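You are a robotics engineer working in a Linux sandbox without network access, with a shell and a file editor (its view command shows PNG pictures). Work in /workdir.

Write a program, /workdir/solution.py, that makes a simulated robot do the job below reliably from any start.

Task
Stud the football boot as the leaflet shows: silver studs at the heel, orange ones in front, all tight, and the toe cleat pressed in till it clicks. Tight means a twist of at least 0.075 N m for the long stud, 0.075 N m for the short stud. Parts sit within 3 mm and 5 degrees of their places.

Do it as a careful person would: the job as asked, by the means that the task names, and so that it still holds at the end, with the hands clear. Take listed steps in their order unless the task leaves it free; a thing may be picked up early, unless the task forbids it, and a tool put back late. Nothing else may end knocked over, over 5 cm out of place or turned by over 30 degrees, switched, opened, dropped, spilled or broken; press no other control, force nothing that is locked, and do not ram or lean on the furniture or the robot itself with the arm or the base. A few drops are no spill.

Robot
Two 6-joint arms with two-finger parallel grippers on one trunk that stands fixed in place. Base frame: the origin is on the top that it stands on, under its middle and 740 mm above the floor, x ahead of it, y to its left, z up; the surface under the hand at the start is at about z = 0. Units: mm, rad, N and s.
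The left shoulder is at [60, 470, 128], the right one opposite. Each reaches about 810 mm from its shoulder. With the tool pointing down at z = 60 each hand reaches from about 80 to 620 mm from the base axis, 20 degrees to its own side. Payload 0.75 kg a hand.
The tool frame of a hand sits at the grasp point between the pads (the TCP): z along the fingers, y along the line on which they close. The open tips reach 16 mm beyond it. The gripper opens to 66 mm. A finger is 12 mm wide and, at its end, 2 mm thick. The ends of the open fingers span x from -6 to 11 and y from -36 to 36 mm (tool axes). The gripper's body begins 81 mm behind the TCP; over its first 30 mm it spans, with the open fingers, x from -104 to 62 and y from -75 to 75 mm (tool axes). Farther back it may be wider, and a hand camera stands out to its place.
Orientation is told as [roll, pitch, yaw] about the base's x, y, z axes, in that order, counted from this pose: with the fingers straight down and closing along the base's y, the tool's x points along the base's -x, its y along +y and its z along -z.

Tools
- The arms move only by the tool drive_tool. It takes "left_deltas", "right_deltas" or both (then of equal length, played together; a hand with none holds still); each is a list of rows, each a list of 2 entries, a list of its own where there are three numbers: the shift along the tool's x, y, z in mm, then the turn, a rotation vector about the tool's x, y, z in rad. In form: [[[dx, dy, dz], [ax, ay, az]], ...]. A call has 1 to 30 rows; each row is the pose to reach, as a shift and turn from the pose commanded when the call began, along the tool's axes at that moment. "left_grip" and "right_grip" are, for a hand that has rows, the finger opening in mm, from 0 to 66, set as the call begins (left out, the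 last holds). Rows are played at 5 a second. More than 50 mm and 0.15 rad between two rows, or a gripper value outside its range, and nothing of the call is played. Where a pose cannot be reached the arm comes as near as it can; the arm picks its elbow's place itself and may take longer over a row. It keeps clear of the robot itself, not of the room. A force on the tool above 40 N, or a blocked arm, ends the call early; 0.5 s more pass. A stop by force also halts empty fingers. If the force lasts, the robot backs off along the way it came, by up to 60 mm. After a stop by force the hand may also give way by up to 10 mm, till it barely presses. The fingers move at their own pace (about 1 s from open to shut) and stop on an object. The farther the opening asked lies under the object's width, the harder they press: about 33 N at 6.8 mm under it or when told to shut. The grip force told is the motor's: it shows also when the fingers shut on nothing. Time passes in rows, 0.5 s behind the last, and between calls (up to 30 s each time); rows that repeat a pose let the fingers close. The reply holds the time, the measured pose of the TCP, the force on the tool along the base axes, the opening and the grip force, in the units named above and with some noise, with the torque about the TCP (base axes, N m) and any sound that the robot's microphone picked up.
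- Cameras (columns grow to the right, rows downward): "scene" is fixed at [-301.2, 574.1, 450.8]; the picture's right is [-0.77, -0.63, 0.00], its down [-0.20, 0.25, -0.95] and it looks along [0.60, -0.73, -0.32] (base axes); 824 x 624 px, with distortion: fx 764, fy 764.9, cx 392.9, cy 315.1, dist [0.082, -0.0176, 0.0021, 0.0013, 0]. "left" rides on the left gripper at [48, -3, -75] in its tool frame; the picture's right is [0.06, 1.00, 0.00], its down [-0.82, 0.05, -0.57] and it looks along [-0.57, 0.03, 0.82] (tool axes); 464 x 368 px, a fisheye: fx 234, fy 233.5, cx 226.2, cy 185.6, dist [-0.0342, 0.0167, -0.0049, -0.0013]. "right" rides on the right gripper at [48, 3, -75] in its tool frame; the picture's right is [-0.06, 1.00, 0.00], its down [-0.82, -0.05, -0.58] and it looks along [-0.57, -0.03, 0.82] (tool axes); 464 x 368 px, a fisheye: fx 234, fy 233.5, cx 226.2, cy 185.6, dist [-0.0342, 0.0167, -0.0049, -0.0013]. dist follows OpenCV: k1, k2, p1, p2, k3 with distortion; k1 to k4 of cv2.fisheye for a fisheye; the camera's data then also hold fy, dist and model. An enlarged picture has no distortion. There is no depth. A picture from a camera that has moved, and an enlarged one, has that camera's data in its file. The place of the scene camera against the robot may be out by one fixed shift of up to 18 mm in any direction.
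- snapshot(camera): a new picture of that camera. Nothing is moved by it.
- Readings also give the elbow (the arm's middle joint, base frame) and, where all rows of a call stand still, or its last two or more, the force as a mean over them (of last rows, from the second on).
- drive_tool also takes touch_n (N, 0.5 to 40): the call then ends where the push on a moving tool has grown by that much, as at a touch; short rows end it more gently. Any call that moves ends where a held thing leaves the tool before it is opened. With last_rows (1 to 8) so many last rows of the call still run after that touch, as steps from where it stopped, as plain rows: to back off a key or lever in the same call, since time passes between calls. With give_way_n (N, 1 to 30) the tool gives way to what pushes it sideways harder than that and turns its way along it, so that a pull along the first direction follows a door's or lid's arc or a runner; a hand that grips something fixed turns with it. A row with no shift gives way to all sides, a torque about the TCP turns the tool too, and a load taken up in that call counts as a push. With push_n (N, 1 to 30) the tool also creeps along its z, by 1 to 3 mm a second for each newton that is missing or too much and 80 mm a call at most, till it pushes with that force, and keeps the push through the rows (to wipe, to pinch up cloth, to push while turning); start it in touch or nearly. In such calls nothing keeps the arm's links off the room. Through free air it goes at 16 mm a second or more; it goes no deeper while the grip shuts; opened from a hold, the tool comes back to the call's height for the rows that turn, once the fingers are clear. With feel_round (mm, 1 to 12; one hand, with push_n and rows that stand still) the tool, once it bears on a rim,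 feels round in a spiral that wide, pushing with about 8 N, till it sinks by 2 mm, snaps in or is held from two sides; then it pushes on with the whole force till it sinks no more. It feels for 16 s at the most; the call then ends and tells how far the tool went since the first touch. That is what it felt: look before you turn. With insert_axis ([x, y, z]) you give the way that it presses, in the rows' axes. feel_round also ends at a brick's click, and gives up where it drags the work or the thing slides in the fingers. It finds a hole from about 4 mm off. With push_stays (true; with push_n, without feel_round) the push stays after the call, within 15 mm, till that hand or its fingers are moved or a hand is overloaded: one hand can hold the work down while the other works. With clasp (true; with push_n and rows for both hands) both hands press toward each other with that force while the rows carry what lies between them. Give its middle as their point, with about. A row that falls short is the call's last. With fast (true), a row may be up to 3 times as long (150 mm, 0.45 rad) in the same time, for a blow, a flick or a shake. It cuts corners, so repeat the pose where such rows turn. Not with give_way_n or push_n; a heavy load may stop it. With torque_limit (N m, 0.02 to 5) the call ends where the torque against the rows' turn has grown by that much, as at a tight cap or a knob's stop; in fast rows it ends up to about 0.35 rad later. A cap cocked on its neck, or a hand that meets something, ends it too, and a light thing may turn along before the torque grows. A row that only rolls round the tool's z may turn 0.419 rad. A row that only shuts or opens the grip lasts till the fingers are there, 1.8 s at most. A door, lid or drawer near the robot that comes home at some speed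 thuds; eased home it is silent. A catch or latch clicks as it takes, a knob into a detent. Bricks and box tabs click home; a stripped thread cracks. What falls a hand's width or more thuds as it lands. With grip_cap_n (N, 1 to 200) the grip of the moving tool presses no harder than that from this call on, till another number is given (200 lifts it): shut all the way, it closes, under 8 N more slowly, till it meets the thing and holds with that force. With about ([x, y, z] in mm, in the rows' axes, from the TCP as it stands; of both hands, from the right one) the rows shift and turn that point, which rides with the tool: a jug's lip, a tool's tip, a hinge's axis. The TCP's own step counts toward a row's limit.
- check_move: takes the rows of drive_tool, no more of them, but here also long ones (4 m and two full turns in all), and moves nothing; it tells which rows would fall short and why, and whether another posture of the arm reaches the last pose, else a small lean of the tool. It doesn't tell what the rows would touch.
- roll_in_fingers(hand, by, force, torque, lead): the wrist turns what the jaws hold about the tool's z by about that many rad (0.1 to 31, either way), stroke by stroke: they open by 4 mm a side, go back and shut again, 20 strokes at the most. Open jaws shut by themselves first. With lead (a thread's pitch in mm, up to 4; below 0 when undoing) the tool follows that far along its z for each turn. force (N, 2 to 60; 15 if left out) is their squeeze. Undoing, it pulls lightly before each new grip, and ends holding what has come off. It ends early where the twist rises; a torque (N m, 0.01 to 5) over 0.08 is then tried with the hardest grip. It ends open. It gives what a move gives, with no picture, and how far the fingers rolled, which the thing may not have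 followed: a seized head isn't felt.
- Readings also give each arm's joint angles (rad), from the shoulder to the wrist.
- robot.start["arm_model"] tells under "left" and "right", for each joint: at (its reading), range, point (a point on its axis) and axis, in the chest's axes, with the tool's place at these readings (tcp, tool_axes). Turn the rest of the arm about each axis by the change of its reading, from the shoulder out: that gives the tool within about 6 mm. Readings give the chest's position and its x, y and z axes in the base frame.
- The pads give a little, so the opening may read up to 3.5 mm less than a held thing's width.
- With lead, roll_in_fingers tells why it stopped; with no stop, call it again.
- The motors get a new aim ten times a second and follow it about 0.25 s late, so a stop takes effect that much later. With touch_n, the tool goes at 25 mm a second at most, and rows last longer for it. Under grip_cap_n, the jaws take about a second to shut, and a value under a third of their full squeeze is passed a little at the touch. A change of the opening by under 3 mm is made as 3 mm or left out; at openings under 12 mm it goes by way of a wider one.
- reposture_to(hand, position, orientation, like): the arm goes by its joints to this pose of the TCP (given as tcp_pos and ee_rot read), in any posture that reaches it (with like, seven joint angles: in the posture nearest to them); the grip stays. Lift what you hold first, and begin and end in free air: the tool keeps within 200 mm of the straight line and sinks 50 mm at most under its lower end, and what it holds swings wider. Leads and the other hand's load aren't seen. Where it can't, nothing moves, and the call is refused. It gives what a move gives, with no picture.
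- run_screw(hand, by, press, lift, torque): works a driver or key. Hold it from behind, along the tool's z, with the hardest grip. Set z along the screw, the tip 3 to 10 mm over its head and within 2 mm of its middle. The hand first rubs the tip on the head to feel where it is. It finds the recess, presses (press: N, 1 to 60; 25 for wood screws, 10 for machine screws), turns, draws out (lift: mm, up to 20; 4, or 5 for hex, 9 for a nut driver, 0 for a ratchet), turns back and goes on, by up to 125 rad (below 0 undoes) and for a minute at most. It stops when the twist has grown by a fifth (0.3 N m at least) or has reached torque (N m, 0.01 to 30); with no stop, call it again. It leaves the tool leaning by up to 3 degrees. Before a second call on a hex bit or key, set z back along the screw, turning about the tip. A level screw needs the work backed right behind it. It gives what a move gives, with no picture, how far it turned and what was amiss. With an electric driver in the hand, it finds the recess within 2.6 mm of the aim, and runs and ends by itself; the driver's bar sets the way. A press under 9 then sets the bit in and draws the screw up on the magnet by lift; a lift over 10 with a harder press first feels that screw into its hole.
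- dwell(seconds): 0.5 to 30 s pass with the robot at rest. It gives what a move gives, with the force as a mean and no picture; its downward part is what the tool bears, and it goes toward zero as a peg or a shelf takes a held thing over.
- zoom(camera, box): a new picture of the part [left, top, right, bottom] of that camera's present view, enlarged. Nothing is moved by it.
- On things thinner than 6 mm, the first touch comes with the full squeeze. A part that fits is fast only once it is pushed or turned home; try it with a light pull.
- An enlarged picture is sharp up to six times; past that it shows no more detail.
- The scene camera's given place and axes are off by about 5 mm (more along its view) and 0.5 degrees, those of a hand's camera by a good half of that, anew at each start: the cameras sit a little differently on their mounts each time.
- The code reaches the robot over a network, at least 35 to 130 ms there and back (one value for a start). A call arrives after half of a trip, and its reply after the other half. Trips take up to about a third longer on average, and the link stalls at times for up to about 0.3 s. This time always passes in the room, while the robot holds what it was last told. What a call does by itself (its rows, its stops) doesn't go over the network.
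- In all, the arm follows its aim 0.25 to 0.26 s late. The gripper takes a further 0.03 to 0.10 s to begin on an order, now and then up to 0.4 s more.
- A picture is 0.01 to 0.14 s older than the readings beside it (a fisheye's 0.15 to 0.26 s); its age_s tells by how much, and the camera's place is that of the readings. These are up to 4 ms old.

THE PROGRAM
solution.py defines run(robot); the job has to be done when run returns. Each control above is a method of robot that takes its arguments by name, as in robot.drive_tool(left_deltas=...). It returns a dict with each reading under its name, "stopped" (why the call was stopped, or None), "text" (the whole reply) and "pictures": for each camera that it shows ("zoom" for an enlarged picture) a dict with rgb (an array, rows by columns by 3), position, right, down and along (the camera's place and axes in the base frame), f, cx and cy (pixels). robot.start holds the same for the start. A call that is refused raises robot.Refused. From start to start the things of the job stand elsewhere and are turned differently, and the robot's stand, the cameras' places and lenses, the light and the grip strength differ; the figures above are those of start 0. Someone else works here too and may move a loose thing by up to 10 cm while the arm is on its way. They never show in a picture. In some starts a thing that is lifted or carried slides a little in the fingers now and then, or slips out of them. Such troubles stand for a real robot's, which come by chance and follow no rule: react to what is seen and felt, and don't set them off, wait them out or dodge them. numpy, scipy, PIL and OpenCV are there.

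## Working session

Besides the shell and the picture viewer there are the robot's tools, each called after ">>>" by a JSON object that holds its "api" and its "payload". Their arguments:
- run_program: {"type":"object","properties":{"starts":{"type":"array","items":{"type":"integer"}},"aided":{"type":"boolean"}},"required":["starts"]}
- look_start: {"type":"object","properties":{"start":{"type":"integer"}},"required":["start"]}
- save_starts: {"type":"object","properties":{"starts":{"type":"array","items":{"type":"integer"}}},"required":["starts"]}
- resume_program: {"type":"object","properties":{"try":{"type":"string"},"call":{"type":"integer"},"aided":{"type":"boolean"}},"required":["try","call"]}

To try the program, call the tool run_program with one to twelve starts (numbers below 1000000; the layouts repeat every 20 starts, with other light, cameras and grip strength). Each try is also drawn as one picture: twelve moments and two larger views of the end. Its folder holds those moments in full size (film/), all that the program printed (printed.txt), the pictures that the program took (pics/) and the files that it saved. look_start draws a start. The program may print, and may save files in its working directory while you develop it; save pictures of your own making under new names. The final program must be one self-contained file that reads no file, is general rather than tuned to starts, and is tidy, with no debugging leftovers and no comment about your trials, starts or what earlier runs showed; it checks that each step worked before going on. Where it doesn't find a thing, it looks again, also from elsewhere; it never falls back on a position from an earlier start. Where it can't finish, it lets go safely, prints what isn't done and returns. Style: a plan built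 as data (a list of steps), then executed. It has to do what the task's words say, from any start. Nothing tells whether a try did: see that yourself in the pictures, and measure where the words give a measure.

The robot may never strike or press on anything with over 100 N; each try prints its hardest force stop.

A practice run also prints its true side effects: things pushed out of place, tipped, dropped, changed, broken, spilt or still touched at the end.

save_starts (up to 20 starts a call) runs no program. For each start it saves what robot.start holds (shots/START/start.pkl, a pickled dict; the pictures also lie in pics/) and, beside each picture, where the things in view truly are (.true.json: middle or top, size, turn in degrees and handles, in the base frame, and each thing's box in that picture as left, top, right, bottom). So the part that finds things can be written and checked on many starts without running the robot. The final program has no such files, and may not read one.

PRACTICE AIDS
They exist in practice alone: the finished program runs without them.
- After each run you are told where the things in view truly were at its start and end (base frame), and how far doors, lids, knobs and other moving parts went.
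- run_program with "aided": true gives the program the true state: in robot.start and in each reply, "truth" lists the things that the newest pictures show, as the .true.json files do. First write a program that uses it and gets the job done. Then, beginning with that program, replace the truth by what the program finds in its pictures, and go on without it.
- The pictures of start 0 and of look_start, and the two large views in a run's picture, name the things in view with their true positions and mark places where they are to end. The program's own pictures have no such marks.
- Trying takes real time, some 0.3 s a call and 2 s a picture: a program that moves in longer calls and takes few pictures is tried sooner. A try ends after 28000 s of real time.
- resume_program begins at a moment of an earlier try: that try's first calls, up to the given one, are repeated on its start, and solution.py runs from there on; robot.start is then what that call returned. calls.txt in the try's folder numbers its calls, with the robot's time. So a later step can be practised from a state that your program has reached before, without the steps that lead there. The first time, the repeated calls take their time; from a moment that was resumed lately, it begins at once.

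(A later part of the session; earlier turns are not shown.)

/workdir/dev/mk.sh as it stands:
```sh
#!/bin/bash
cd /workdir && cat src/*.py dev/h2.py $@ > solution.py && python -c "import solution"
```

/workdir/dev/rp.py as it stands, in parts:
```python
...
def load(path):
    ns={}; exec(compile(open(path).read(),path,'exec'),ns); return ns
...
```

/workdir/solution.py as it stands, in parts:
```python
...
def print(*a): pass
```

```bash
cd /workdir; for s in 0 8 13 17; do echo == $s; grep -E "SETBACK|STAGED" runs/049_start$s/log.txt | cut -c1-110 | head -24; done; cat dev/h2.py | head -70
```

```text
== 0
  64  106.9 STAGED 55 15
  66  109.4 !! SETBACK the silver stud has tipped in the fingers
 128  220.5 STAGED -45 0
 130  222.9 !! SETBACK the silver stud is not seen well between the fingers
 134  231.1 !! SETBACK the silver stud has tipped in the fingers
 194  331.6 STAGED 45 0
 196  333.9 !! SETBACK the orange stud has tipped in the fingers
 264  428.7 STAGED -35 10
 266  431.1 !! SETBACK the orange stud is not seen well between the fingers
 270  438.6 !! SETBACK the orange stud has tipped in the fingers
 298  481.4 !! SETBACK the orange stud has not gone into its place
 329  530.3 !! SETBACK the orange stud has not gone into its place
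 358  574.5 !! SETBACK the orange stud has not gone into its place
 388  623.6 !! SETBACK the orange stud has not gone into its place
 423  678.1 !! SETBACK the orange stud has not gone into its place
 439  702.7 !! SETBACK the orange stud has not gone into its place
 467  745.6 !! SETBACK the orange stud has not gone into its place
 526  838.3 STAGED 65 20
 528  841.1 !! SETBACK the orange stud has tipped in the fingers
 584  928.5 STAGED -55 0
 586  930.9 !! SETBACK the orange stud has tipped in the fingers
 643 1019.6 STAGED 40 0
 645 1022.0 !! SETBACK the toe cleat has tipped in the fingers
== 8
  58   88.4 STAGED -35 10
  60   90.8 !! SETBACK the silver stud is not seen well between the fingers
  64   98.5 !! SETBACK the silver stud is not seen well between the fingers
  69  108.7 !! SETBACK the silver stud has tipped in the fingers
 128  220.8 STAGED -45 0
 130  223.2 !! SETBACK the silver stud has tipped in the fingers
 188  319.8 STAGED 45 0
 190  322.2 !! SETBACK the orange stud has tipped in the fingers
 251  419.5 STAGED -35 10
 253  421.9 !! SETBACK the orange stud has tipped in the fingers
 274  454.6 !! SETBACK the orange stud has not gone into its place
 300  497.4 !! SETBACK the orange stud has not gone into its place
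 326  537.5 !! SETBACK the orange stud has not gone into its place
 355  585.7 !! SETBACK the orange stud has not gone into its place
 382  626.5 !! SETBACK the orange stud has not gone into its place
 408  665.9 !! SETBACK the orange stud has not gone into its place
 434  704.9 !! SETBACK the orange stud has not gone into its place
 467  758.6 !! SETBACK the orange stud has not gone into its place
 501  811.1 !! SETBACK the orange stud has not gone into its place
 518  840.7 !! SETBACK the orange stud is not seen well between the fingers
== 13
  57   93.2 STAGED 55 15
  59   95.8 !! SETBACK the silver stud has tipped in the fingers
 118  193.4 STAGED -45 0
 120  195.8 !! SETBACK the silver stud has tipped in the fingers
 187  314.1 STAGED 45 0
 189  316.5 !! SETBACK the orange stud has tipped in the fingers
 246  417.3 STAGED 40 0
 248  419.8 !! SETBACK the orange stud has tipped in the fingers
 302  507.1 STAGED 55 15
 304  509.7 !! SETBACK the orange stud has tipped in the fingers
 357  589.3 STAGED -45 0
 359  591.7 !! SETBACK the orange stud is not seen well between the fingers
 364  606.1 !! SETBACK the orange stud has tipped in the fingers
 379  636.5 !! SETBACK stopped in row 3 (right hand): the force on the tool passed its limit at 40 N (the read
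 387  645.9 !! SETBACK the orange stud has not gone into its place
 451  749.6 !! SETBACK no way is found to carry the toe cleat
== 17
  61  103.6 STAGED 55 15
  63  106.2 !! SETBACK the silver stud has tipped in the fingers
 126  238.0 STAGED -45 0
 128  240.4 !! SETBACK the silver stud has tipped in the fingers
 187  335.3 STAGED 45 0
 189  337.8 !! SETBACK the orange stud has tipped in the fingers
 247  425.1 STAGED -35 10
 249  427.5 !! SETBACK the orange stud has tipped in the fingers
 265  452.2 !! SETBACK the orange stud has not gone into its place
 291  493.6 !! SETBACK the orange stud has not gone into its place
 320  540.2 !! SETBACK the orange stud has not gone into its place
 349  589.4 !! SETBACK the orange stud has not gone into its place
 374  629.3 !! SETBACK the orange stud has not gone into its place
 403  680.3 !! SETBACK the orange stud has not gone into its place
 436  736.8 !! SETBACK the orange stud has not gone into its place
 466  788.3 !! SETBACK the orange stud has not gone into its place
 483  821.6 !! SETBACK the orange stud is not seen well between the fingers
 511  866.7 !! SETBACK the orange stud has not gone into its place


# ================= dev harness
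import pickle, traceback, time as _time
np.set_printoptions(precision=2, suppress=True, linewidth=220)
class Rec:
    def __init__(s, robot):
        s.robot = robot; s.start = robot.start; s.Refused = robot.Refused; s.log = [("start", {}, robot.start)]; s.extra = []
    def __getattr__(s, name):
        f = getattr(s.robot, name)
        def g(**kw):
            try: r = f(**kw)
            except s.Refused as e:
                s.log.append((name, kw, {"refused": str(e)})); P("REFUSED", name, e); raise
            s.log.append((name, kw, r))
            w = words(r)
            if name == "drive_tool" and (r.get("stopped") or w): P("   drive:", w.replace("; the commanded pose is now the measured one", "")[:200])
            return r
        return g
    def save(s):
        def slim(r):
            r = dict(r)
            if "pictures" in r: r["pictures"] = {k: {**v, "rgb": cv2.imencode(".png", np.asarray(v["rgb"]))[1] if False else None} for k, v in r["pictures"].items()}
            return r
        pickle.dump(([s.log[0]] + [(n, k, slim(r)) for n, k, r in s.log[1:]], s.extra), open("log.pkl", "wb"))
def words(r):
    keep = [l for l in r.get("text", "").split("\n") if l.strip() and not l.startswith(("left_", "right_", "chest", "time_s", "left joints", "right joints", "truth", "stops so far"))]
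    return " | ".join(keep)
REC = None; LOG = []
def P(*a):
    t = next((r["time_s"] for _, _, r in REC.log[::-1] if "time_s" in r), 0) if REC else 0
    line = "%4d %6.1f " % (len(REC.log) - 1 if REC else 0, t) + " ".join(("%.2f" % x) if isinstance(x, float) else str(x) for x in a)
    LOG.append(line)
def truth(name):
    for _, _, r in REC.log[::-1]:
        if r.get("truth"): return [t for t in r["truth"] if name in t["name"]]
    return []
def wrapm(cls, name, after=None, before=None):
    f = getattr(cls, name)
    def g(s, *a, **k):
        if before: before(s, *a, **k)
        r = f(s, *a, **k)
        if after: after(s, r, *a, **k)
        return r
    setattr(cls, name, g)
_fit = Picture.match
def _match(s, model, T, spread, bloom=0.7):
    r = _fit(s, model, T, spread, bloom); s.last = (T, r); return r
Picture.match = _match
def _xyz(T): return np.r_[T[:3, 3], np.degrees(heading(T)), np.degrees(np.arccos(min(1, abs(T[2, 2]))))]
wrapm(World, "track", lambda s, r, hand, thing, pic, *a, **k: P("   track", hand.side[0], thing.name, r, "share", float(pic.last[1].share()), "n", len(pic.last[1].met), "step", pic.last[1].step[:3], "pose", _xyz(thing.pose)))
wrapm(World, "find", lambda s, r, hand, thing, pic, *a, **k: P("   find", hand.side[0], thing.name, r, "pose", _xyz(thing.pose)))
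def _meas(s, r, hand, part, guess, pic, *a, **k):
    if part.holder is hand: s.shares = getattr(s, "shares", []) + [round(float(r[1]), 2)]; return
    tr = [t for t in truth("") if ("stud" in t["name"] or "cleat" in t["name"]) and t["size"][0] < 50 and np.linalg.norm(np.array(t["centre"]) - part.pose[:3, 3]) < 25]
    P("   measure", part.name, "share", float(r[1]), "step", pic.last[1].step * [1, 1, 1, 57.3, 57.3, 57.3], "local", _xyz(r[0]), "in tool", (inverse(hand.pose) @ part.holder.pose @ r[0])[:3, 3], [(t["centre"], t["yaw"], t["tilt"]) for t in tr])
wrapm(World, "measure", _meas)
_ch = Job.check_hold
def _check(s, hand, part):
    s.world.shares = []; b = part.local
    try: _ch(s, hand, part)
    finally: P("   hold", part.name, "at", part.local[:3, 3], "lean", float(np.degrees(np.arctan2(part.local[0, 2], -part.local[2, 2]))), "moved", step_of(inverse(b) @ part.local) * [1, 1, 1, 57.3, 57.3, 57.3], s.world.shares)
Job.check_hold = _check
def _st(h): return ("q7", float(h.q[5]), "F", h.reply[h.side + "_wrist_force"], "T", h.reply[h.side + "_wrist_torque"], "gap", h.gap, h.reply[h.side + "_gripper_force"])
wrapm(Hand, "settle", lambda s, r, goal, *a, **k: P("   settle", s.side[0], s.miss(goal)))
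wrapm(Hand, "grip", lambda s, r, *a, **k: P("   grip", a, *_st(s)))
wrapm(Hand, "roll", lambda s, r, *a, **k: P("   roll", np.array(a), *_st(s), "tip", apply(s.pose, TIP)))
wrapm(Hand, "calibrate", lambda s, r: P("   calibrate", s.side, r, s.mount[:3, 3]))
wrapm(Job, "route", lambda s, r, part, *a, **k: P("   route", part.name, r and (r[0].side, _xyz(r[1]), r[2])))
for _n in ("insert", "screw", "take", "lodge", "press", "inspect", "locate", "align", "recover", "seek"):
```

```bash
cd /workdir; cat src/*.py > solution.py; python -c "import solution"; cp solution.py final_050.py; rm -rf src_050; cp -r src src_050; awk 'length > 120' solution.py | wc -l; python -m pyflakes solution.py 2>&1 | head
```

```text
0
python3.13: No module named pyflakes
```

>>> {"api": "run_program", "payload": {"starts": [10240,11361,12482,13503,14624,15745,16866,17987,18108,19229,20350,21471]}}

```text
start 10240: the program ran to its end; ended at 1228 s after 737 calls; force stops 1, the hardest at 40 N; side effects: none; picture: runs/050_start10240/film.png
truly, at the start (base frame, mm): mounted football boot middle [220.0, 5.0, 85.0], turned -65.0 degrees; long stud middle [255.0, 240.0, 25.0], turned -90.0 degrees; long stud middle [195.0, 240.0, 25.0], turned -90.0 degrees; short stud middle [270.0, -180.0, 23.0], turned -90.0 degrees; short stud middle [215.0, -180.0, 23.0], turned -90.0 degrees; short stud middle [270.0, -235.0, 23.0], turned -90.0 degrees; short stud middle [215.0, -235.0, 23.0], turned -90.0 degrees; toe cleat middle [160.0, -207.0, 24.0], turned -90.0 degrees; stud kit board middle [225.0, 25.0, 10.0], turned -90.0 degrees; stud leaflet middle [520.0, 25.0, 133.0], turned -90.0 degrees
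truly, at the end (base frame, mm): mounted football boot middle [221.0, 7.0, 85.0], turned -65.0 degrees; long stud middle [199.0, 103.0, 168.0], turned -66.0 degrees; long stud middle [161.0, 85.0, 168.0], turned -171.0 degrees; short stud middle [220.0, -72.0, 166.0], turned 69.0 degrees; short stud middle [202.0, -26.0, 166.0], turned -6.0 degrees; short stud middle [276.0, -46.0, 166.0], turned -36.0 degrees; short stud middle [258.0, 0.0, 166.0], turned -50.0 degrees; toe cleat middle [262.0, -97.0, 164.0], turned -65.0 degrees

start 11361: the program ran to its end; ended at 1191 s after 721 calls; force stops 0; side effects: none; picture: runs/050_start11361/film.png
truly, at the start (base frame, mm): mounted football boot middle [305.0, -25.0, 85.0], turned -90.0 degrees; long stud middle [355.0, 190.0, 25.0], turned -90.0 degrees; long stud middle [295.0, 190.0, 25.0], turned -90.0 degrees; short stud middle [370.0, -230.0, 23.0], turned -90.0 degrees; short stud middle [315.0, -230.0, 23.0], turned -90.0 degrees; short stud middle [370.0, -285.0, 23.0], turned -90.0 degrees; short stud middle [315.0, -285.0, 23.0], turned -90.0 degrees; toe cleat middle [260.0, -257.0, 24.0], turned -90.0 degrees; stud kit board middle [325.0, -25.0, 10.0], turned -90.0 degrees; stud leaflet middle [620.0, -25.0, 133.0], turned -90.0 degrees
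truly, at the end (base frame, mm): mounted football boot middle [306.0, -24.0, 85.0], turned -90.0 degrees; long stud middle [285.0, 72.0, 168.0], turned 179.0 degrees; long stud middle [327.0, 72.0, 168.0], turned 120.0 degrees; short stud middle [271.0, -95.0, 166.0], turned 44.0 degrees; short stud middle [333.0, -95.0, 166.0], turned 120.0 degrees; short stud middle [275.0, -46.0, 166.0], turned -136.0 degrees; short stud middle [337.0, -46.0, 166.0], turned -31.0 degrees; toe cleat middle [299.0, -135.0, 164.0], turned -90.0 degrees

start 12482: the program ran to its end; ended at 1313 s after 781 calls; force stops 0; side effects: none; picture: runs/050_start12482/film.png
truly, at the start (base frame, mm): mounted football boot middle [259.0, 72.0, 85.0], turned -95.0 degrees; long stud middle [240.0, 241.0, 25.0], turned -89.0 degrees; short stud middle [323.0, -177.0, 23.0], turned -89.0 degrees; short stud middle [268.0, -178.0, 23.0], turned -89.0 degrees; short stud middle [324.0, -232.0, 23.0], turned -89.0 degrees; short stud middle [269.0, -233.0, 23.0], turned -89.0 degrees; toe cleat middle [214.0, -207.0, 24.0], turned -89.0 degrees; stud kit board middle [274.0, 27.0, 10.0], turned -89.0 degrees; stud leaflet middle [570.0, 25.0, 133.0], turned -90.0 degrees
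truly, at the end (base frame, mm): mounted football boot middle [260.0, 72.0, 85.0], turned -95.0 degrees; long stud middle [248.0, 170.0, 168.0], turned 54.0 degrees; long stud middle [290.0, 166.0, 168.0], turned 115.0 degrees; short stud middle [219.0, 4.0, 166.0], turned 145.0 degrees; short stud middle [281.0, -2.0, 166.0], turned 1.0 degrees; short stud middle [227.0, 53.0, 166.0], turned -157.0 degrees; short stud middle [289.0, 47.0, 166.0], turned -96.0 degrees; toe cleat middle [243.0, -38.0, 164.0], turned -95.0 degrees

start 13503: the program ran to its end; ended at 1322 s after 781 calls; force stops 0; side effects: none; picture: runs/050_start13503/film.png
truly, at the start (base frame, mm): mounted football boot middle [212.0, -1.0, 85.0], turned -112.0 degrees; long stud middle [255.0, 190.0, 25.0], turned -90.0 degrees; long stud middle [195.0, 190.0, 25.0], turned -90.0 degrees; short stud middle [270.0, -230.0, 23.0], turned -90.0 degrees; short stud middle [215.0, -230.0, 23.0], turned -90.0 degrees; short stud middle [270.0, -285.0, 23.0], turned -90.0 degrees; short stud middle [215.0, -285.0, 23.0], turned -90.0 degrees; toe cleat middle [160.0, -257.0, 24.0], turned -90.0 degrees; stud kit board middle [225.0, -25.0, 10.0], turned -90.0 degrees; stud leaflet middle [520.0, -25.0, 133.0], turned -90.0 degrees
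truly, at the end (base frame, mm): mounted football boot middle [212.0, -1.0, 85.0], turned -112.0 degrees; long stud middle [228.0, 96.0, 168.0], turned 38.0 degrees; long stud middle [267.0, 81.0, 168.0], turned 84.0 degrees; short stud middle [211.0, -78.0, 166.0], turned 143.0 degrees; short stud middle [154.0, -55.0, 166.0], turned -52.0 degrees; short stud middle [232.0, -33.0, 166.0], turned -98.0 degrees; short stud middle [175.0, -10.0, 166.0], turned -127.0 degrees; toe cleat middle [165.0, -102.0, 164.0], turned -112.0 degrees

start 14624: the program ran to its end; ended at 1246 s after 768 calls; force stops 0; side effects: none; picture: runs/050_start14624/film.png
truly, at the start (base frame, mm): mounted football boot middle [223.0, 3.0, 85.0], turned -77.0 degrees; long stud middle [255.0, 190.0, 25.0], turned -90.0 degrees; long stud middle [195.0, 190.0, 25.0], turned -90.0 degrees; short stud middle [270.0, -230.0, 23.0], turned -90.0 degrees; short stud middle [215.0, -230.0, 23.0], turned -90.0 degrees; short stud middle [270.0, -285.0, 23.0], turned -90.0 degrees; short stud middle [215.0, -285.0, 23.0], turned -90.0 degrees; toe cleat middle [160.0, -257.0, 24.0], turned -90.0 degrees; stud kit board middle [225.0, -25.0, 10.0], turned -90.0 degrees; stud leaflet middle [520.0, -25.0, 133.0], turned -90.0 degrees
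truly, at the end (base frame, mm): mounted football boot middle [223.0, 4.0, 85.0], turned -77.0 degrees; long stud middle [182.0, 94.0, 168.0], turned 103.0 degrees; long stud middle [223.0, 103.0, 168.0], turned 117.0 degrees; short stud middle [206.0, -73.0, 166.0], turned 177.0 degrees; short stud middle [266.0, -59.0, 166.0], turned 13.0 degrees; short stud middle [198.0, -24.0, 166.0], turned 177.0 degrees; short stud middle [258.0, -10.0, 166.0], turned -2.0 degrees; toe cleat middle [242.0, -106.0, 164.0], turned -77.0 degrees

start 15745: the program ran to its end; ended at 1428 s after 804 calls; force stops 0; side effects: none; picture: runs/050_start15745/film.png
truly, at the start (base frame, mm): mounted football boot middle [194.0, 45.0, 85.0], turned 85.0 degrees; long stud middle [244.0, 227.0, 25.0], turned -88.0 degrees; long stud middle [184.0, 225.0, 25.0], turned -88.0 degrees; short stud middle [272.0, -192.0, 23.0], turned -88.0 degrees; short stud middle [217.0, -194.0, 23.0], turned -88.0 degrees; short stud middle [274.0, -247.0, 23.0], turned -88.0 degrees; short stud middle [219.0, -249.0, 23.0], turned -88.0 degrees; toe cleat middle [163.0, -223.0, 24.0], turned -88.0 degrees; stud kit board middle [221.0, 11.0, 10.0], turned -88.0 degrees; stud leaflet middle [520.0, 26.0, 133.0], turned -92.0 degrees
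truly, at the end (base frame, mm): mounted football boot middle [194.0, 45.0, 85.0], turned 85.0 degrees; long stud middle [164.0, -49.0, 168.0], turned -96.0 degrees; long stud middle [206.0, -52.0, 168.0], turned -80.0 degrees; short stud middle [165.0, 70.0, 166.0], turned -6.0 degrees; short stud middle [226.0, 65.0, 166.0], turned 145.0 degrees; short stud middle [172.0, 119.0, 166.0], turned -96.0 degrees; short stud middle [234.0, 114.0, 166.0], turned 129.0 degrees; toe cleat middle [209.0, 156.0, 164.0], turned -95.0 degrees

start 16866: the program ran to its end; ended at 1300 s after 762 calls; force stops 0; side effects: none; picture: runs/050_start16866/film.png
truly, at the start (base frame, mm): mounted football boot middle [258.0, -71.0, 85.0], turned 14.0 degrees; long stud middle [305.0, 190.0, 25.0], turned -90.0 degrees; long stud middle [245.0, 190.0, 25.0], turned -90.0 degrees; short stud middle [320.0, -230.0, 23.0], turned -90.0 degrees; short stud middle [265.0, -230.0, 23.0], turned -90.0 degrees; short stud middle [320.0, -285.0, 23.0], turned -90.0 degrees; short stud middle [265.0, -285.0, 23.0], turned -90.0 degrees; toe cleat middle [210.0, -257.0, 24.0], turned -90.0 degrees; stud kit board middle [275.0, -25.0, 10.0], turned -90.0 degrees; stud leaflet middle [570.0, -25.0, 133.0], turned -90.0 degrees
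truly, at the end (base frame, mm): mounted football boot middle [259.0, -72.0, 85.0], turned 15.0 degrees; long stud middle [161.0, -75.0, 168.0], turned 163.0 degrees; long stud middle [171.0, -116.0, 168.0], turned -16.0 degrees; short stud middle [288.0, -96.0, 166.0], turned -152.0 degrees; short stud middle [337.0, -87.0, 166.0], turned 44.0 degrees; short stud middle [273.0, -36.0, 166.0], turned -16.0 degrees; short stud middle [322.0, -27.0, 166.0], turned 75.0 degrees; toe cleat middle [369.0, -49.0, 164.0], turned 15.0 degrees

start 17987: the program ran to its end; ended at 1311 s after 770 calls; force stops 0; side effects: none; picture: runs/050_start17987/film.png
truly, at the start (base frame, mm): mounted football boot middle [307.0, -52.0, 85.0], turned 18.0 degrees; long stud middle [355.0, 240.0, 25.0], turned -90.0 degrees; long stud middle [295.0, 240.0, 25.0], turned -90.0 degrees; short stud middle [370.0, -180.0, 23.0], turned -90.0 degrees; short stud middle [315.0, -180.0, 23.0], turned -90.0 degrees; short stud middle [370.0, -235.0, 23.0], turned -90.0 degrees; short stud middle [315.0, -235.0, 23.0], turned -90.0 degrees; toe cleat middle [260.0, -208.0, 24.0], turned -90.0 degrees; stud kit board middle [325.0, 25.0, 10.0], turned -90.0 degrees; stud leaflet middle [619.0, 40.0, 133.0], turned -90.0 degrees
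truly, at the end (base frame, mm): mounted football boot middle [307.0, -53.0, 85.0], turned 17.0 degrees; long stud middle [209.0, -61.0, 168.0], turned 152.0 degrees; long stud middle [221.0, -101.0, 168.0], turned -13.0 degrees; short stud middle [337.0, -76.0, 166.0], turned 137.0 degrees; short stud middle [386.0, -64.0, 166.0], turned 106.0 degrees; short stud middle [319.0, -17.0, 166.0], turned -14.0 degrees; short stud middle [367.0, -5.0, 166.0], turned -118.0 degrees; toe cleat middle [416.0, -26.0, 164.0], turned -163.0 degrees

start 18108: the program ran to its end; ended at 1546 s after 890 calls; force stops 0; side effects: none; picture: runs/050_start18108/film.png
truly, at the start (base frame, mm): mounted football boot middle [302.0, 0.0, 85.0], turned -13.0 degrees; long stud middle [355.0, 190.0, 25.0], turned -90.0 degrees; long stud middle [295.0, 190.0, 25.0], turned -90.0 degrees; short stud middle [370.0, -230.0, 23.0], turned -90.0 degrees; short stud middle [315.0, -230.0, 23.0], turned -90.0 degrees; short stud middle [370.0, -285.0, 23.0], turned -90.0 degrees; short stud middle [315.0, -285.0, 23.0], turned -90.0 degrees; toe cleat middle [260.0, -257.0, 24.0], turned -90.0 degrees; stud kit board middle [325.0, -25.0, 10.0], turned -90.0 degrees; stud leaflet middle [620.0, -25.0, 133.0], turned -90.0 degrees
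truly, at the end (base frame, mm): mounted football boot middle [301.0, -3.0, 85.0], turned -13.0 degrees; long stud middle [210.0, 37.0, 168.0], turned 3.0 degrees; long stud middle [201.0, -4.0, 167.0], turned -119.0 degrees; short stud middle [314.0, -40.0, 165.0], turned 93.0 degrees; short stud middle [362.0, -53.0, 166.0], turned 16.0 degrees; short stud middle [328.0, 21.0, 167.0], turned -141.0 degrees; short stud middle [376.0, 7.0, 167.0], turned -13.0 degrees; toe cleat middle [407.0, -35.0, 165.0], turned 167.0 degrees
insert orange stud: the orange stud has tipped in the fingers
insert orange stud: the orange stud has not gone into its place
insert orange stud: the orange stud has not gone into its place

start 19229: the program ran to its end; ended at 1400 s after 782 calls; force stops 0; side effects: none; picture: runs/050_start19229/film.png
truly, at the start (base frame, mm): mounted football boot middle [258.0, -27.0, 85.0], turned -7.0 degrees; long stud middle [305.0, 290.0, 25.0], turned -90.0 degrees; long stud middle [245.0, 290.0, 25.0], turned -90.0 degrees; short stud middle [320.0, -130.0, 23.0], turned -90.0 degrees; short stud middle [265.0, -130.0, 23.0], turned -90.0 degrees; short stud middle [320.0, -185.0, 23.0], turned -90.0 degrees; short stud middle [265.0, -185.0, 23.0], turned -90.0 degrees; toe cleat middle [210.0, -158.0, 24.0], turned -90.0 degrees; stud kit board middle [275.0, 75.0, 10.0], turned -90.0 degrees; stud leaflet middle [570.0, 75.0, 133.0], turned -90.0 degrees
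truly, at the end (base frame, mm): mounted football boot middle [258.0, -30.0, 85.0], turned -9.0 degrees; long stud middle [166.0, 6.0, 168.0], turned 6.0 degrees; long stud middle [160.0, -35.0, 168.0], turned -70.0 degrees; short stud middle [275.0, -64.0, 166.0], turned -159.0 degrees; short stud middle [323.0, -75.0, 166.0], turned 141.0 degrees; short stud middle [285.0, -3.0, 166.0], turned -158.0 degrees; short stud middle [333.0, -13.0, 166.0], turned 111.0 degrees; toe cleat middle [367.0, -53.0, 164.0], turned 171.0 degrees

start 20350: the program ran to its end; ended at 1428 s after 813 calls; force stops 1, the hardest at 40 N; side effects: none; picture: runs/050_start20350/film.png
truly, at the start (base frame, mm): mounted football boot middle [268.0, -46.0, 85.0], turned 52.0 degrees; long stud middle [305.0, 190.0, 25.0], turned -90.0 degrees; long stud middle [245.0, 190.0, 25.0], turned -90.0 degrees; short stud middle [320.0, -230.0, 23.0], turned -90.0 degrees; short stud middle [265.0, -230.0, 23.0], turned -90.0 degrees; short stud middle [320.0, -285.0, 23.0], turned -90.0 degrees; short stud middle [265.0, -285.0, 23.0], turned -90.0 degrees; toe cleat middle [210.0, -258.0, 24.0], turned -90.0 degrees; stud kit board middle [275.0, -25.0, 10.0], turned -90.0 degrees; stud leaflet middle [574.0, -39.0, 133.0], turned -90.0 degrees
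truly, at the end (base frame, mm): mounted football boot middle [268.0, -45.0, 85.0], turned 52.0 degrees; long stud middle [191.0, -108.0, 168.0], turned 171.0 degrees; long stud middle [224.0, -134.0, 168.0], turned -9.0 degrees; short stud middle [306.0, -47.0, 166.0], turned -113.0 degrees; short stud middle [257.0, -9.0, 166.0], turned -99.0 degrees; short stud middle [339.0, -10.0, 166.0], turned -84.0 degrees; short stud middle [290.0, 28.0, 166.0], turned -69.0 degrees; toe cleat middle [342.0, 38.0, 164.0], turned -129.0 degrees

start 21471: the program ran to its end; ended at 1316 s after 774 calls; force stops 0; side effects: none; picture: runs/050_start21471/film.png
truly, at the start (base frame, mm): mounted football boot middle [224.0, -97.0, 83.0], turned -179.0 degrees; long stud middle [301.0, 191.0, 25.0], turned -89.0 degrees; long stud middle [241.0, 191.0, 25.0], turned -89.0 degrees; short stud middle [321.0, -228.0, 23.0], turned -89.0 degrees; short stud middle [266.0, -229.0, 23.0], turned -89.0 degrees; short stud middle [322.0, -283.0, 23.0], turned -89.0 degrees; short stud middle [267.0, -284.0, 23.0], turned -89.0 degrees; toe cleat middle [212.0, -257.0, 24.0], turned -89.0 degrees; stud kit board middle [274.0, -24.0, 10.0], turned -89.0 degrees
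truly, at the end (base frame, mm): mounted football boot middle [222.0, -92.0, 83.0], turned 179.0 degrees; long stud middle [318.0, -73.0, 168.0], turned 179.0 degrees; long stud middle [317.0, -115.0, 168.0], turned 163.0 degrees; short stud middle [149.0, -119.0, 164.0], turned 13.0 degrees; short stud middle [199.0, -123.0, 164.0], turned 13.0 degrees; short stud middle [150.0, -57.0, 164.0], turned 149.0 degrees; short stud middle [200.0, -61.0, 164.0], turned 148.0 degrees; toe cleat middle [110.0, -84.0, 162.0], turned -1.0 degrees
```

```bash
cd /workdir; cat dev/seat.py | head -30; ls runs/050_start10240 | head; for s in 10240 20350; do echo == $s; wc -l runs/050_start$s/calls.txt; grep -n -i -E "stop|limit" runs/050_start$s/calls.txt | grep -v -i torque_limit | cut -c1-220 | tail -8; done
```

```text
import numpy as np,sys
S=np.array([[-96.7,20.9],[-96.7,-21.1],[21.85,30.55],[21.85,-31.45],[71.3,27.4],[71.3,-34.6],[111.1,-6.6]])
Z=np.array([168,168,166,166,166,166,164.])
for line in sys.stdin:
    v=line.split(); name=v[0]; v=np.array(v[1:],float); b=v[:3]; P=v[3:24].reshape(7,3); cy=v[24]
    a=np.radians(b[2]); R=np.array([[np.cos(a),np.sin(a)],[-np.sin(a),np.cos(a)]])
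    L=(P[:,:2]-b[:2])@R.T; L-=(L.mean(0)-S.mean(0))
    idx=[int(np.argmin(np.linalg.norm(S-l,axis=1))) for l in L]
    # rigid fit incl. tilt
    A=np.c_[S[idx],Z[idx]]; Ac=A-A.mean(0); Pc=P-P.mean(0)
    u,_,vt=np.linalg.svd(Pc.T@Ac); Rm=u@np.diag([1,1,np.linalg.det(u@vt)])@vt
    res=Pc-Ac@Rm.T
    print(name,'seats',idx,'max xy %.1f max z %.1f'%(np.linalg.norm(res[:,:2],axis=1).max(),np.abs(res[:,2]).max()),'cleat turn %.0f'%((cy-b[2]+90)%180-90))
calls.txt
film
film.png
pics
printed.txt
solution.py
== 10240
737 runs/050_start10240/calls.txt
== 20350
813 runs/050_start20350/calls.txt
```

```bash
cd /workdir; python dev/seat.py <<E
10240 221 7 -65 199 103 168 161 85 168 220 -72 166 202 -26 166 276 -46 166 258 0 166 262 -97 164 -65
11361 306 -24 -90 285 72 168 327 72 168 271 -95 166 333 -95 166 275 -46 166 337 -46 166 299 -135 164 -90
12482 260 72 -95 248 170 168 290 166 168 219 4 166 281 -2 166 227 53 166 289 47 166 243 -38 164 -95
13503 212 -1 -112 228 96 168 267 81 168 211 -78 166 154 -55 166 232 -33 166 175 -10 166 165 -102 164 -112
14624 223 4 -77 182 94 168 223 103 168 206 -73 166 266 -59 166 198 -24 166 258 -10 166 242 -106 164 -77
15745 194 45 85 164 -49 168 206 -52 168 165 70 166 226 65 166 172 119 166 234 114 166 209 156 164 -95
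16866 259 -72 15 161 -75 168 171 -116 168 288 -96 166 337 -87 166 273 -36 166 322 -27 166 369 -49 164 15
17987 307 -53 17 209 -61 168 221 -101 168 337 -76 166 386 -64 166 319 -17 166 367 -5 166 416 -26 164 -163
18108 301 -3 -13 210 37 168 201 -4 167 314 -40 165 362 -53 166 328 21 167 376 7 167 407 -35 165 167
19229 258 -30 -9 166 6 168 160 -35 168 275 -64 166 323 -75 166 285 -3 166 333 -13 166 367 -53 164 171
20350 268 -45 52 191 -108 168 224 -134 168 306 -47 166 257 -9 166 339 -10 166 290 28 166 342 38 164 -129
21471 222 -92 179 318 -73 168 317 -115 168 149 -119 164 199 -123 164 150 -57 164 200 -61 164 110 -84 162 -1
E
sed -n '1,3p;60,64p' runs/050_start10240/calls.txt | cut -c1-260; for s in 10240 20350; do echo == $s; grep -n -E "push_n" runs/050_start$s/calls.txt | cut -c1-60; done
```

```text
10240 seats [0, 1, 5, 3, 4, 2, 6] max xy 0.5 max z 0.0 cleat turn 0
11361 seats [1, 0, 5, 4, 3, 2, 6] max xy 0.6 max z 0.0 cleat turn 0
12482 seats [1, 0, 5, 4, 3, 2, 6] max xy 0.4 max z 0.0 cleat turn 0
13503 seats [1, 0, 4, 5, 2, 3, 6] max xy 0.4 max z 0.0 cleat turn 0
14624 seats [1, 0, 5, 4, 3, 2, 6] max xy 0.5 max z 0.0 cleat turn 0
15745 seats [0, 1, 2, 3, 4, 5, 6] max xy 0.4 max z 0.0 cleat turn 0
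16866 seats [0, 1, 3, 5, 2, 4, 6] max xy 0.7 max z 0.0 cleat turn 0
17987 seats [0, 1, 3, 5, 2, 4, 6] max xy 0.6 max z 0.0 cleat turn 0
18108 seats [0, 1, 3, 5, 2, 4, 6] max xy 0.6 max z 0.5 cleat turn 0
19229 seats [0, 1, 3, 5, 2, 4, 6] max xy 0.5 max z 0.0 cleat turn 0
20350 seats [0, 1, 3, 2, 5, 4, 6] max xy 0.4 max z 0.0 cleat turn -1
21471 seats [1, 0, 4, 2, 5, 3, 6] max xy 0.4 max z 0.5 cleat turn 0
1 0.1 s snapshot
2 0.3 s zoom
3 0.3 s zoom
60 93.8 s drive_tool
61 95.4 s drive_tool
62 96.4 s drive_tool
63 99.8 s drive_tool
64 100.7 s drive_tool
== 10240
== 20350
```

```bash
cd /workdir; dev/mk.sh
```

```text
(no output)
```

>>> {"api": "run_program", "payload": {"starts": [10240,20350,18108]}}

```text
start 10240: the program ran to its end; ended at 1286 s after 764 calls; force stops 0; side effects: none; picture: runs/051_start10240/film.png
truly, at the start (base frame, mm): mounted football boot middle [220.0, 5.0, 85.0], turned -65.0 degrees; long stud middle [255.0, 240.0, 25.0], turned -90.0 degrees; long stud middle [195.0, 240.0, 25.0], turned -90.0 degrees; short stud middle [270.0, -180.0, 23.0], turned -90.0 degrees; short stud middle [215.0, -180.0, 23.0], turned -90.0 degrees; short stud middle [270.0, -235.0, 23.0], turned -90.0 degrees; short stud middle [215.0, -235.0, 23.0], turned -90.0 degrees; toe cleat middle [160.0, -207.0, 24.0], turned -90.0 degrees; stud kit board middle [225.0, 25.0, 10.0], turned -90.0 degrees; stud leaflet middle [520.0, 25.0, 133.0], turned -90.0 degrees
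truly, at the end (base frame, mm): mounted football boot middle [220.0, 6.0, 85.0], turned -65.0 degrees; long stud middle [198.0, 102.0, 168.0], turned -66.0 degrees; long stud middle [160.0, 84.0, 168.0], turned -155.0 degrees; short stud middle [219.0, -74.0, 166.0], turned 69.0 degrees; short stud middle [201.0, -27.0, 166.0], turned -5.0 degrees; short stud middle [275.0, -47.0, 166.0], turned -50.0 degrees; short stud middle [257.0, -1.0, 166.0], turned -66.0 degrees; toe cleat middle [261.0, -98.0, 164.0], turned -65.0 degrees
 764 1286.2 END real 1679.70

start 20350: the program ran to its end; ended at 1435 s after 812 calls; force stops 0; side effects: none; picture: runs/051_start20350/film.png
truly, at the start (base frame, mm): mounted football boot middle [268.0, -46.0, 85.0], turned 52.0 degrees; long stud middle [305.0, 190.0, 25.0], turned -90.0 degrees; long stud middle [245.0, 190.0, 25.0], turned -90.0 degrees; short stud middle [320.0, -230.0, 23.0], turned -90.0 degrees; short stud middle [265.0, -230.0, 23.0], turned -90.0 degrees; short stud middle [320.0, -285.0, 23.0], turned -90.0 degrees; short stud middle [265.0, -285.0, 23.0], turned -90.0 degrees; toe cleat middle [210.0, -258.0, 24.0], turned -90.0 degrees; stud kit board middle [275.0, -25.0, 10.0], turned -90.0 degrees; stud leaflet middle [574.0, -39.0, 133.0], turned -90.0 degrees
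truly, at the end (base frame, mm): mounted football boot middle [268.0, -45.0, 85.0], turned 52.0 degrees; long stud middle [192.0, -108.0, 168.0], turned 156.0 degrees; long stud middle [225.0, -134.0, 168.0], turned -9.0 degrees; short stud middle [306.0, -47.0, 166.0], turned -114.0 degrees; short stud middle [257.0, -9.0, 166.0], turned -99.0 degrees; short stud middle [339.0, -10.0, 166.0], turned -84.0 degrees; short stud middle [290.0, 28.0, 166.0], turned -69.0 degrees; toe cleat middle [342.0, 38.0, 164.0], turned -128.0 degrees
 812 1435.3 END real 1835.34

start 18108: the program ran to its end; ended at 1454 s after 825 calls; force stops 0; side effects: none; picture: runs/051_start18108/film.png
truly, at the start (base frame, mm): mounted football boot middle [302.0, 0.0, 85.0], turned -13.0 degrees; long stud middle [355.0, 190.0, 25.0], turned -90.0 degrees; long stud middle [295.0, 190.0, 25.0], turned -90.0 degrees; short stud middle [370.0, -230.0, 23.0], turned -90.0 degrees; short stud middle [315.0, -230.0, 23.0], turned -90.0 degrees; short stud middle [370.0, -285.0, 23.0], turned -90.0 degrees; short stud middle [315.0, -285.0, 23.0], turned -90.0 degrees; toe cleat middle [260.0, -257.0, 24.0], turned -90.0 degrees; stud kit board middle [325.0, -25.0, 10.0], turned -90.0 degrees; stud leaflet middle [620.0, -25.0, 133.0], turned -90.0 degrees
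truly, at the end (base frame, mm): mounted football boot middle [302.0, -3.0, 85.0], turned -12.0 degrees; long stud middle [211.0, 37.0, 168.0], turned 3.0 degrees; long stud middle [202.0, -4.0, 167.0], turned -119.0 degrees; short stud middle [315.0, -39.0, 165.0], turned 167.0 degrees; short stud middle [363.0, -53.0, 166.0], turned 2.0 degrees; short stud middle [329.0, 21.0, 167.0], turned 17.0 degrees; short stud middle [376.0, 8.0, 167.0], turned -13.0 degrees; toe cleat middle [408.0, -34.0, 165.0], turned 168.0 degrees
 825 1454.2 END real 1765.18
```

```bash
cd /workdir; cp final_050.py solution.py; for s in 10240 20350 11361; do echo == $s; python - <<E
import re
L=[l.split() for l in open('runs/050_start$s/calls.txt')]
t=[float(l[1]) for l in L]; n=[l[3] for l in L]
rep=[i+1 for i,x in enumerate(n) if x=='reposture_to']
print('reposture at',rep)
i=rep[-1]
print(' '.join('%d:%s%.1f'%(k+1,n[k][0],t[k]-t[k-1]) for k in range(i-14,i+1)))
E
done; for s in 10240 20350; do grep -n -E "drive:|press|grip " runs/051_start$s/log.txt | tail -7 | cut -c1-250; done; grep -E "hold " runs/051_start18108/log.txt | awk '{print}' | cut -c1-150 | awk 'NR%3==0' | head -14
```

```text
== 10240
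reposture at [7, 9, 121, 226, 270, 346, 443, 544, 660, 692]
679:s0.2 680:d2.1 681:d1.6 682:d1.5 683:s0.1 684:z0.2 685:d2.3 686:s0.0 687:z0.2 688:d3.5 689:d1.8 690:d2.0 691:d2.4 692:r0.8 693:d3.8
== 20350
reposture at [4, 6, 150, 273, 314, 399, 520, 626, 730, 766]
753:d2.0 754:d2.0 755:d2.1 756:d1.6 757:s0.1 758:z0.2 759:d2.3 760:s0.1 761:z0.2 762:d3.5 763:d1.8 764:d1.2 765:d2.9 766:r0.8 767:d2.6
== 11361
reposture at [7, 9, 126, 227, 332, 436, 542, 646, 676]
663:d1.8 664:z0.1 665:s0.1 666:d2.1 667:s0.1 668:z0.2 669:d2.2 670:s0.0 671:z0.2 672:d3.4 673:d1.8 674:d2.0 675:d2.4 676:r0.8 677:d3.4
649: 672 1143.3    grip (10,) q7 -2.31 F [2.3, 4.9, 1.1] T [-0.14, 0.13, -0.02] gap 14.90 23.30
650: 674 1147.0    drive: stopped in row 10 (right hand): the torque grew by the amount asked
656: 678 1151.9    grip (5,) q7 -1.60 F [2.4, 5.1, 0.2] T [-0.08, 0.09, 0.04] gap 14.90 22.90
657: 680 1154.0    drive: stopped in row 3 (right hand): the torque grew by the amount asked
682: 698 1182.8    grip (0.6999999999999993, 4) q7 1.18 F [0.1, 1.6, 1.5] T [-0.23, 0.07, 0.01] gap 10.90 22.90
700: 715 1204.8    drive: heard: snap
701: 717 1207.7    grip (23.7,) q7 0.61 F [0.5, -1.9, 0.8] T [-0.08, 0.04, -0.02] gap 23.30 0.10
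677: 708 1256.7    grip (10,) q7 -2.31 F [0.5, 0.1, 0.0] T [0.04, -0.06, 0.0] gap 15.10 22.00
678: 710 1260.4    drive: stopped in row 10 (right hand): the torque grew by the amount asked
685: 715 1267.5    grip (5,) q7 -1.64 F [-1.5, -2.8, -5.6] T [0.28, -0.17, -0.06] gap 14.90 33.30
686: 717 1269.7    drive: stopped in row 3 (right hand): the torque grew by the amount asked
710: 734 1300.4    grip (13.899999999999999, 4) q7 2.21 F [0.5, 1.0, -0.9] T [0.11, -0.04, -0.03] gap 23.80 33.10
739: 761 1345.0    drive: heard: snap
740: 763 1348.0    grip (36.9,) q7 -2.93 F [1.1, 1.9, 9.3] T [-0.13, 0.2, 0.0] gap 37.00 0.00
  50   71.6    hold silver stud at [ 2.39  0.06 16.65] lean -0.49 moved [ 0.03 -0.04 -0.12 -0.09  0.01 -0.02] [0.91, 0.91, 0.91, 0.91, 0.54, 0.62, 0.5
 149  254.0    hold silver stud at [ 2.39  0.07 16.69] lean -0.36 moved [-0.01 -0.04 -0.02 -0.03 -0.12 -0.01] [0.82, 0.82, 0.82, 0.82, 0.47, 0.5, 0.47
 162  271.1    hold silver stud at [ 2.41  0.08 16.67] lean -0.38 moved [0.01 0.   0.02 0.01 0.01 0.  ] [0.87, 0.87, 0.87, 0.87, 0.48, 0.61, 0.49, 0.3
 272  471.7    hold orange stud at [ 2.49 -0.02 18.  ] lean 13.60 moved [ 0.47 -0.78  0.13 -0.35 -0.41  0.41] [0.98]
 401  715.4    hold orange stud at [ 1.6  -0.08 17.44] lean 7.73 moved [ 0.06  0.07 -0.32 -0.32  0.   -0.02] [0.97]
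 422  746.9    hold orange stud at [ 2.23 -0.05 17.39] lean 6.00 moved [-0.   -0.05  0.12 -0.09 -0.01  0.04] [0.98]
 536  956.8    hold orange stud at [ 2.84 -0.07 16.51] lean -0.21 moved [-0.54 -0.07 -0.01 -0.31  0.21 -0.02] [0.93, 0.93, 0.93, 0.93]
 548  971.4    hold orange stud at [ 2.84 -0.13 16.7 ] lean -0.71 moved [-0.02 -0.01 -0.04 -0.04  0.36  0.05] [0.96]
 654 1159.3    hold orange stud at [ 1.71 -0.04 16.71] lean 0.24 moved [ 0.05 -0.05  0.16 -0.03 -0.07 -0.05] [0.92, 0.93, 0.92, 0.92, 0.62, 0.75]
 762 1350.3    hold toe cleat at [ 1.28 -0.03 18.07] lean 8.21 moved [ 0.04 -0.01  0.03  0.03 -0.06  0.06] [0.99]
```

```bash
cd /workdir; python - <<E
import pickle
L,_=pickle.load(open('runs/049_start13/log.pkl','rb'))
for i in (100,379,400):
    print(i,[l for l in L[i][2].get('text','').split('\n') if 'stop' in l], [k for k in L[i][2] if 'stop' in k])
E
cat > solution.py <<E
def run(robot):
    print([l for l in robot.start["text"].split("\n") if "stop" in l or "force" in l or "heard" in l])
E
```

```text
100 [] ['stopped']
379 ['stops so far: 1, the hardest at 40 N', 'stopped in row 3 (right hand): the force on the tool passed its limit at 40 N (the readings are from after the stop); the commanded pose is now the measured one'] ['stopped', 'stops so far', 'stopped in row 3 (right hand)']
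400 ['stops so far: 1, the hardest at 40 N'] ['stopped', 'stops so far']
```

>>> {"api": "resume_program", "payload": {"try": "050_start10240", "call": 688}}

```text
start 10240: the program ran to its end; ended at 1148 s after 0 calls; force stops 1, the hardest at 40 N; side effects: boot last is still touched; boot cleat is still touched; picture: runs/052_start10240/film.png
truly, at the start (base frame, mm): mounted football boot middle [220.0, 5.0, 85.0], turned -65.0 degrees; long stud middle [255.0, 240.0, 25.0], turned -90.0 degrees; long stud middle [195.0, 240.0, 25.0], turned -90.0 degrees; short stud middle [270.0, -180.0, 23.0], turned -90.0 degrees; short stud middle [215.0, -180.0, 23.0], turned -90.0 degrees; short stud middle [270.0, -235.0, 23.0], turned -90.0 degrees; short stud middle [215.0, -235.0, 23.0], turned -90.0 degrees; toe cleat middle [160.0, -207.0, 24.0], turned -90.0 degrees; stud kit board middle [225.0, 25.0, 10.0], turned -90.0 degrees; stud leaflet middle [520.0, 25.0, 133.0], turned -90.0 degrees
truly, at the end (base frame, mm): mounted football boot middle [221.0, 7.0, 85.0], turned -65.0 degrees; long stud middle [199.0, 103.0, 168.0], turned -66.0 degrees; long stud middle [161.0, 85.0, 168.0], turned -171.0 degrees; short stud middle [220.0, -73.0, 166.0], turned 69.0 degrees; short stud middle [202.0, -26.0, 166.0], turned -6.0 degrees; short stud middle [276.0, -46.0, 166.0], turned -36.0 degrees; short stud middle [258.0, 0.0, 166.0], turned -50.0 degrees; toe cleat middle [262.0, -97.0, 164.0], turned -65.0 degrees; stud kit board middle [225.0, 26.0, 10.0], turned -90.0 degrees; stud leaflet middle [520.0, 25.0, 133.0], turned -90.0 degrees
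['left_wrist_force: [0.8, 0.1, 0.0]', 'left_mean force: [-0.01, -0.24, 0.06]', 'left_gripper_force: 0.0', 'right_wrist_force: [-1.6, -5.5, 27.3]', 'right_mean force: [-1.84, -6.27, 29.43]', 'right_gripper_force: 22.8', 'heard: snap', 'stops so far: 1, the hardest at 40 N']
```

```bash
cd /workdir; python - <<E
for s,a,b in ((10240,246,272),(20350,292,316)):
    L=[l.split() for l in open('runs/050_start%d/calls.txt'%s)]
    t=[float(l[1]) for l in L]; n=[l[3] for l in L]
    print(s,' '.join('%d:%s%.1f'%(k+1,n[k][0],t[k]-t[k-1]) for k in range(a,b)))
E
python - <<E
import pickle,numpy as np
for s in (10240,20350,18108):
    L,_=pickle.load(open('/workdir/runs/051_start%d/log.pkl'%s,'rb'))
    F=[(round(max(np.linalg.norm(r[h+'_wrist_force']) for h in ('left','right')),0),i) for i,(n,k,r) in enumerate(L) if 'left_wrist_force' in r and n=='drive_tool']
    print(s,[(int(f),i) for f,i in sorted(F)[::-1][:8]])
E
```

```text
10240 247:z0.0 248:s0.1 249:d2.1 250:d2.3 251:d2.0 252:d2.0 253:d1.6 254:s0.0 255:z0.2 256:d2.6 257:s0.0 258:z0.2 259:d2.0 260:s0.1 261:z0.1 262:d1.4 263:s0.1 264:z0.2 265:d2.0 266:s0.1 267:z0.1 268:d1.4 269:d2.4 270:r0.9 271:d3.6 272:s0.1
20350 293:d1.7 294:d1.6 295:d3.2 296:z0.1 297:d4.1 298:s0.1 299:d1.8 300:z0.2 301:s0.1 302:d1.7 303:d1.2 304:s0.1 305:z0.2 306:d1.7 307:s0.1 308:z0.1 309:d1.7 310:s0.1 311:z0.2 312:d1.3 313:d2.4 314:r0.8 315:d6.3 316:d6.6
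10240 [(31, 715), (18, 342), (18, 338), (18, 278), (16, 421), (16, 381), (15, 307), (15, 279)]
20350 [(31, 761), (19, 493), (19, 445), (17, 474), (17, 471), (17, 427), (17, 333), (16, 789)]
18108 [(35, 774), (22, 775), (17, 669), (17, 343), (17, 312), (16, 743), (16, 697), (16, 597)]
```

```bash
cd /workdir; cat > solution.py <<E
def run(robot):
    print([l[:170] for l in robot.start["text"].split("\n") if any(w in l for w in ("stop", "wrist_force", "joint", "reach", "tcp_pos"))])
E
```

```text
(no output)
```

>>> {"api": "resume_program", "payload": {"try": "050_start20350", "call": 303}}

```text
start 20350: the program ran to its end; ended at 540 s after 0 calls; force stops 1, the hardest at 40 N; side effects: boot stud6 is still touched; picture: runs/053_start20350/film.png
truly, at the start (base frame, mm): mounted football boot middle [268.0, -46.0, 85.0], turned 52.0 degrees; long stud middle [305.0, 190.0, 25.0], turned -90.0 degrees; long stud middle [245.0, 190.0, 25.0], turned -90.0 degrees; short stud middle [320.0, -230.0, 23.0], turned -90.0 degrees; short stud middle [265.0, -230.0, 23.0], turned -90.0 degrees; short stud middle [320.0, -285.0, 23.0], turned -90.0 degrees; short stud middle [265.0, -285.0, 23.0], turned -90.0 degrees; toe cleat middle [210.0, -258.0, 24.0], turned -90.0 degrees; stud kit board middle [275.0, -25.0, 10.0], turned -90.0 degrees; stud leaflet middle [574.0, -39.0, 133.0], turned -90.0 degrees
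truly, at the end (base frame, mm): mounted football boot middle [267.0, -46.0, 85.0], turned 52.0 degrees; long stud middle [191.0, -108.0, 168.0], turned 172.0 degrees; long stud middle [224.0, -134.0, 168.0], turned -9.0 degrees; short stud middle [320.0, -230.0, 23.0], turned -90.0 degrees; short stud middle [265.0, -230.0, 23.0], turned -90.0 degrees; short stud middle [320.0, -285.0, 23.0], turned -90.0 degrees; short stud middle [290.0, 27.0, 172.0], turned -53.0 degrees; toe cleat middle [210.0, -257.0, 24.0], turned -90.0 degrees; stud kit board middle [275.0, -25.0, 10.0], turned -90.0 degrees; stud leaflet middle [574.0, -39.0, 133.0], turned -90.0 degrees
['left_tcp_pos: [321.3, 444.2, 274.9]', 'left_wrist_force: [0.6, 0.0, -0.5]', 'left_joint angles: [0.072, -0.311, 0.0, 1.738, 0.037, 1.712, 0.106]', 'right_tcp_pos: [288.0, 28.8, 187.0]', 'right_wrist_force: [1.8, 2.7, 2.9]', 'right_joint angles: [1.1, 0.503, 0.0, 1.016, 0.119, 1.361, 2.55]', "right joints allow a turn about the tool's z of: [0.349, -5.585]", 'stops so far: 1, the hardest at 40 N', 'stopped in row 3 (right hand): the force on the tool passed its limit at 40 N (the readings are from after the stop); the commanded pose is now the measured one']
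```

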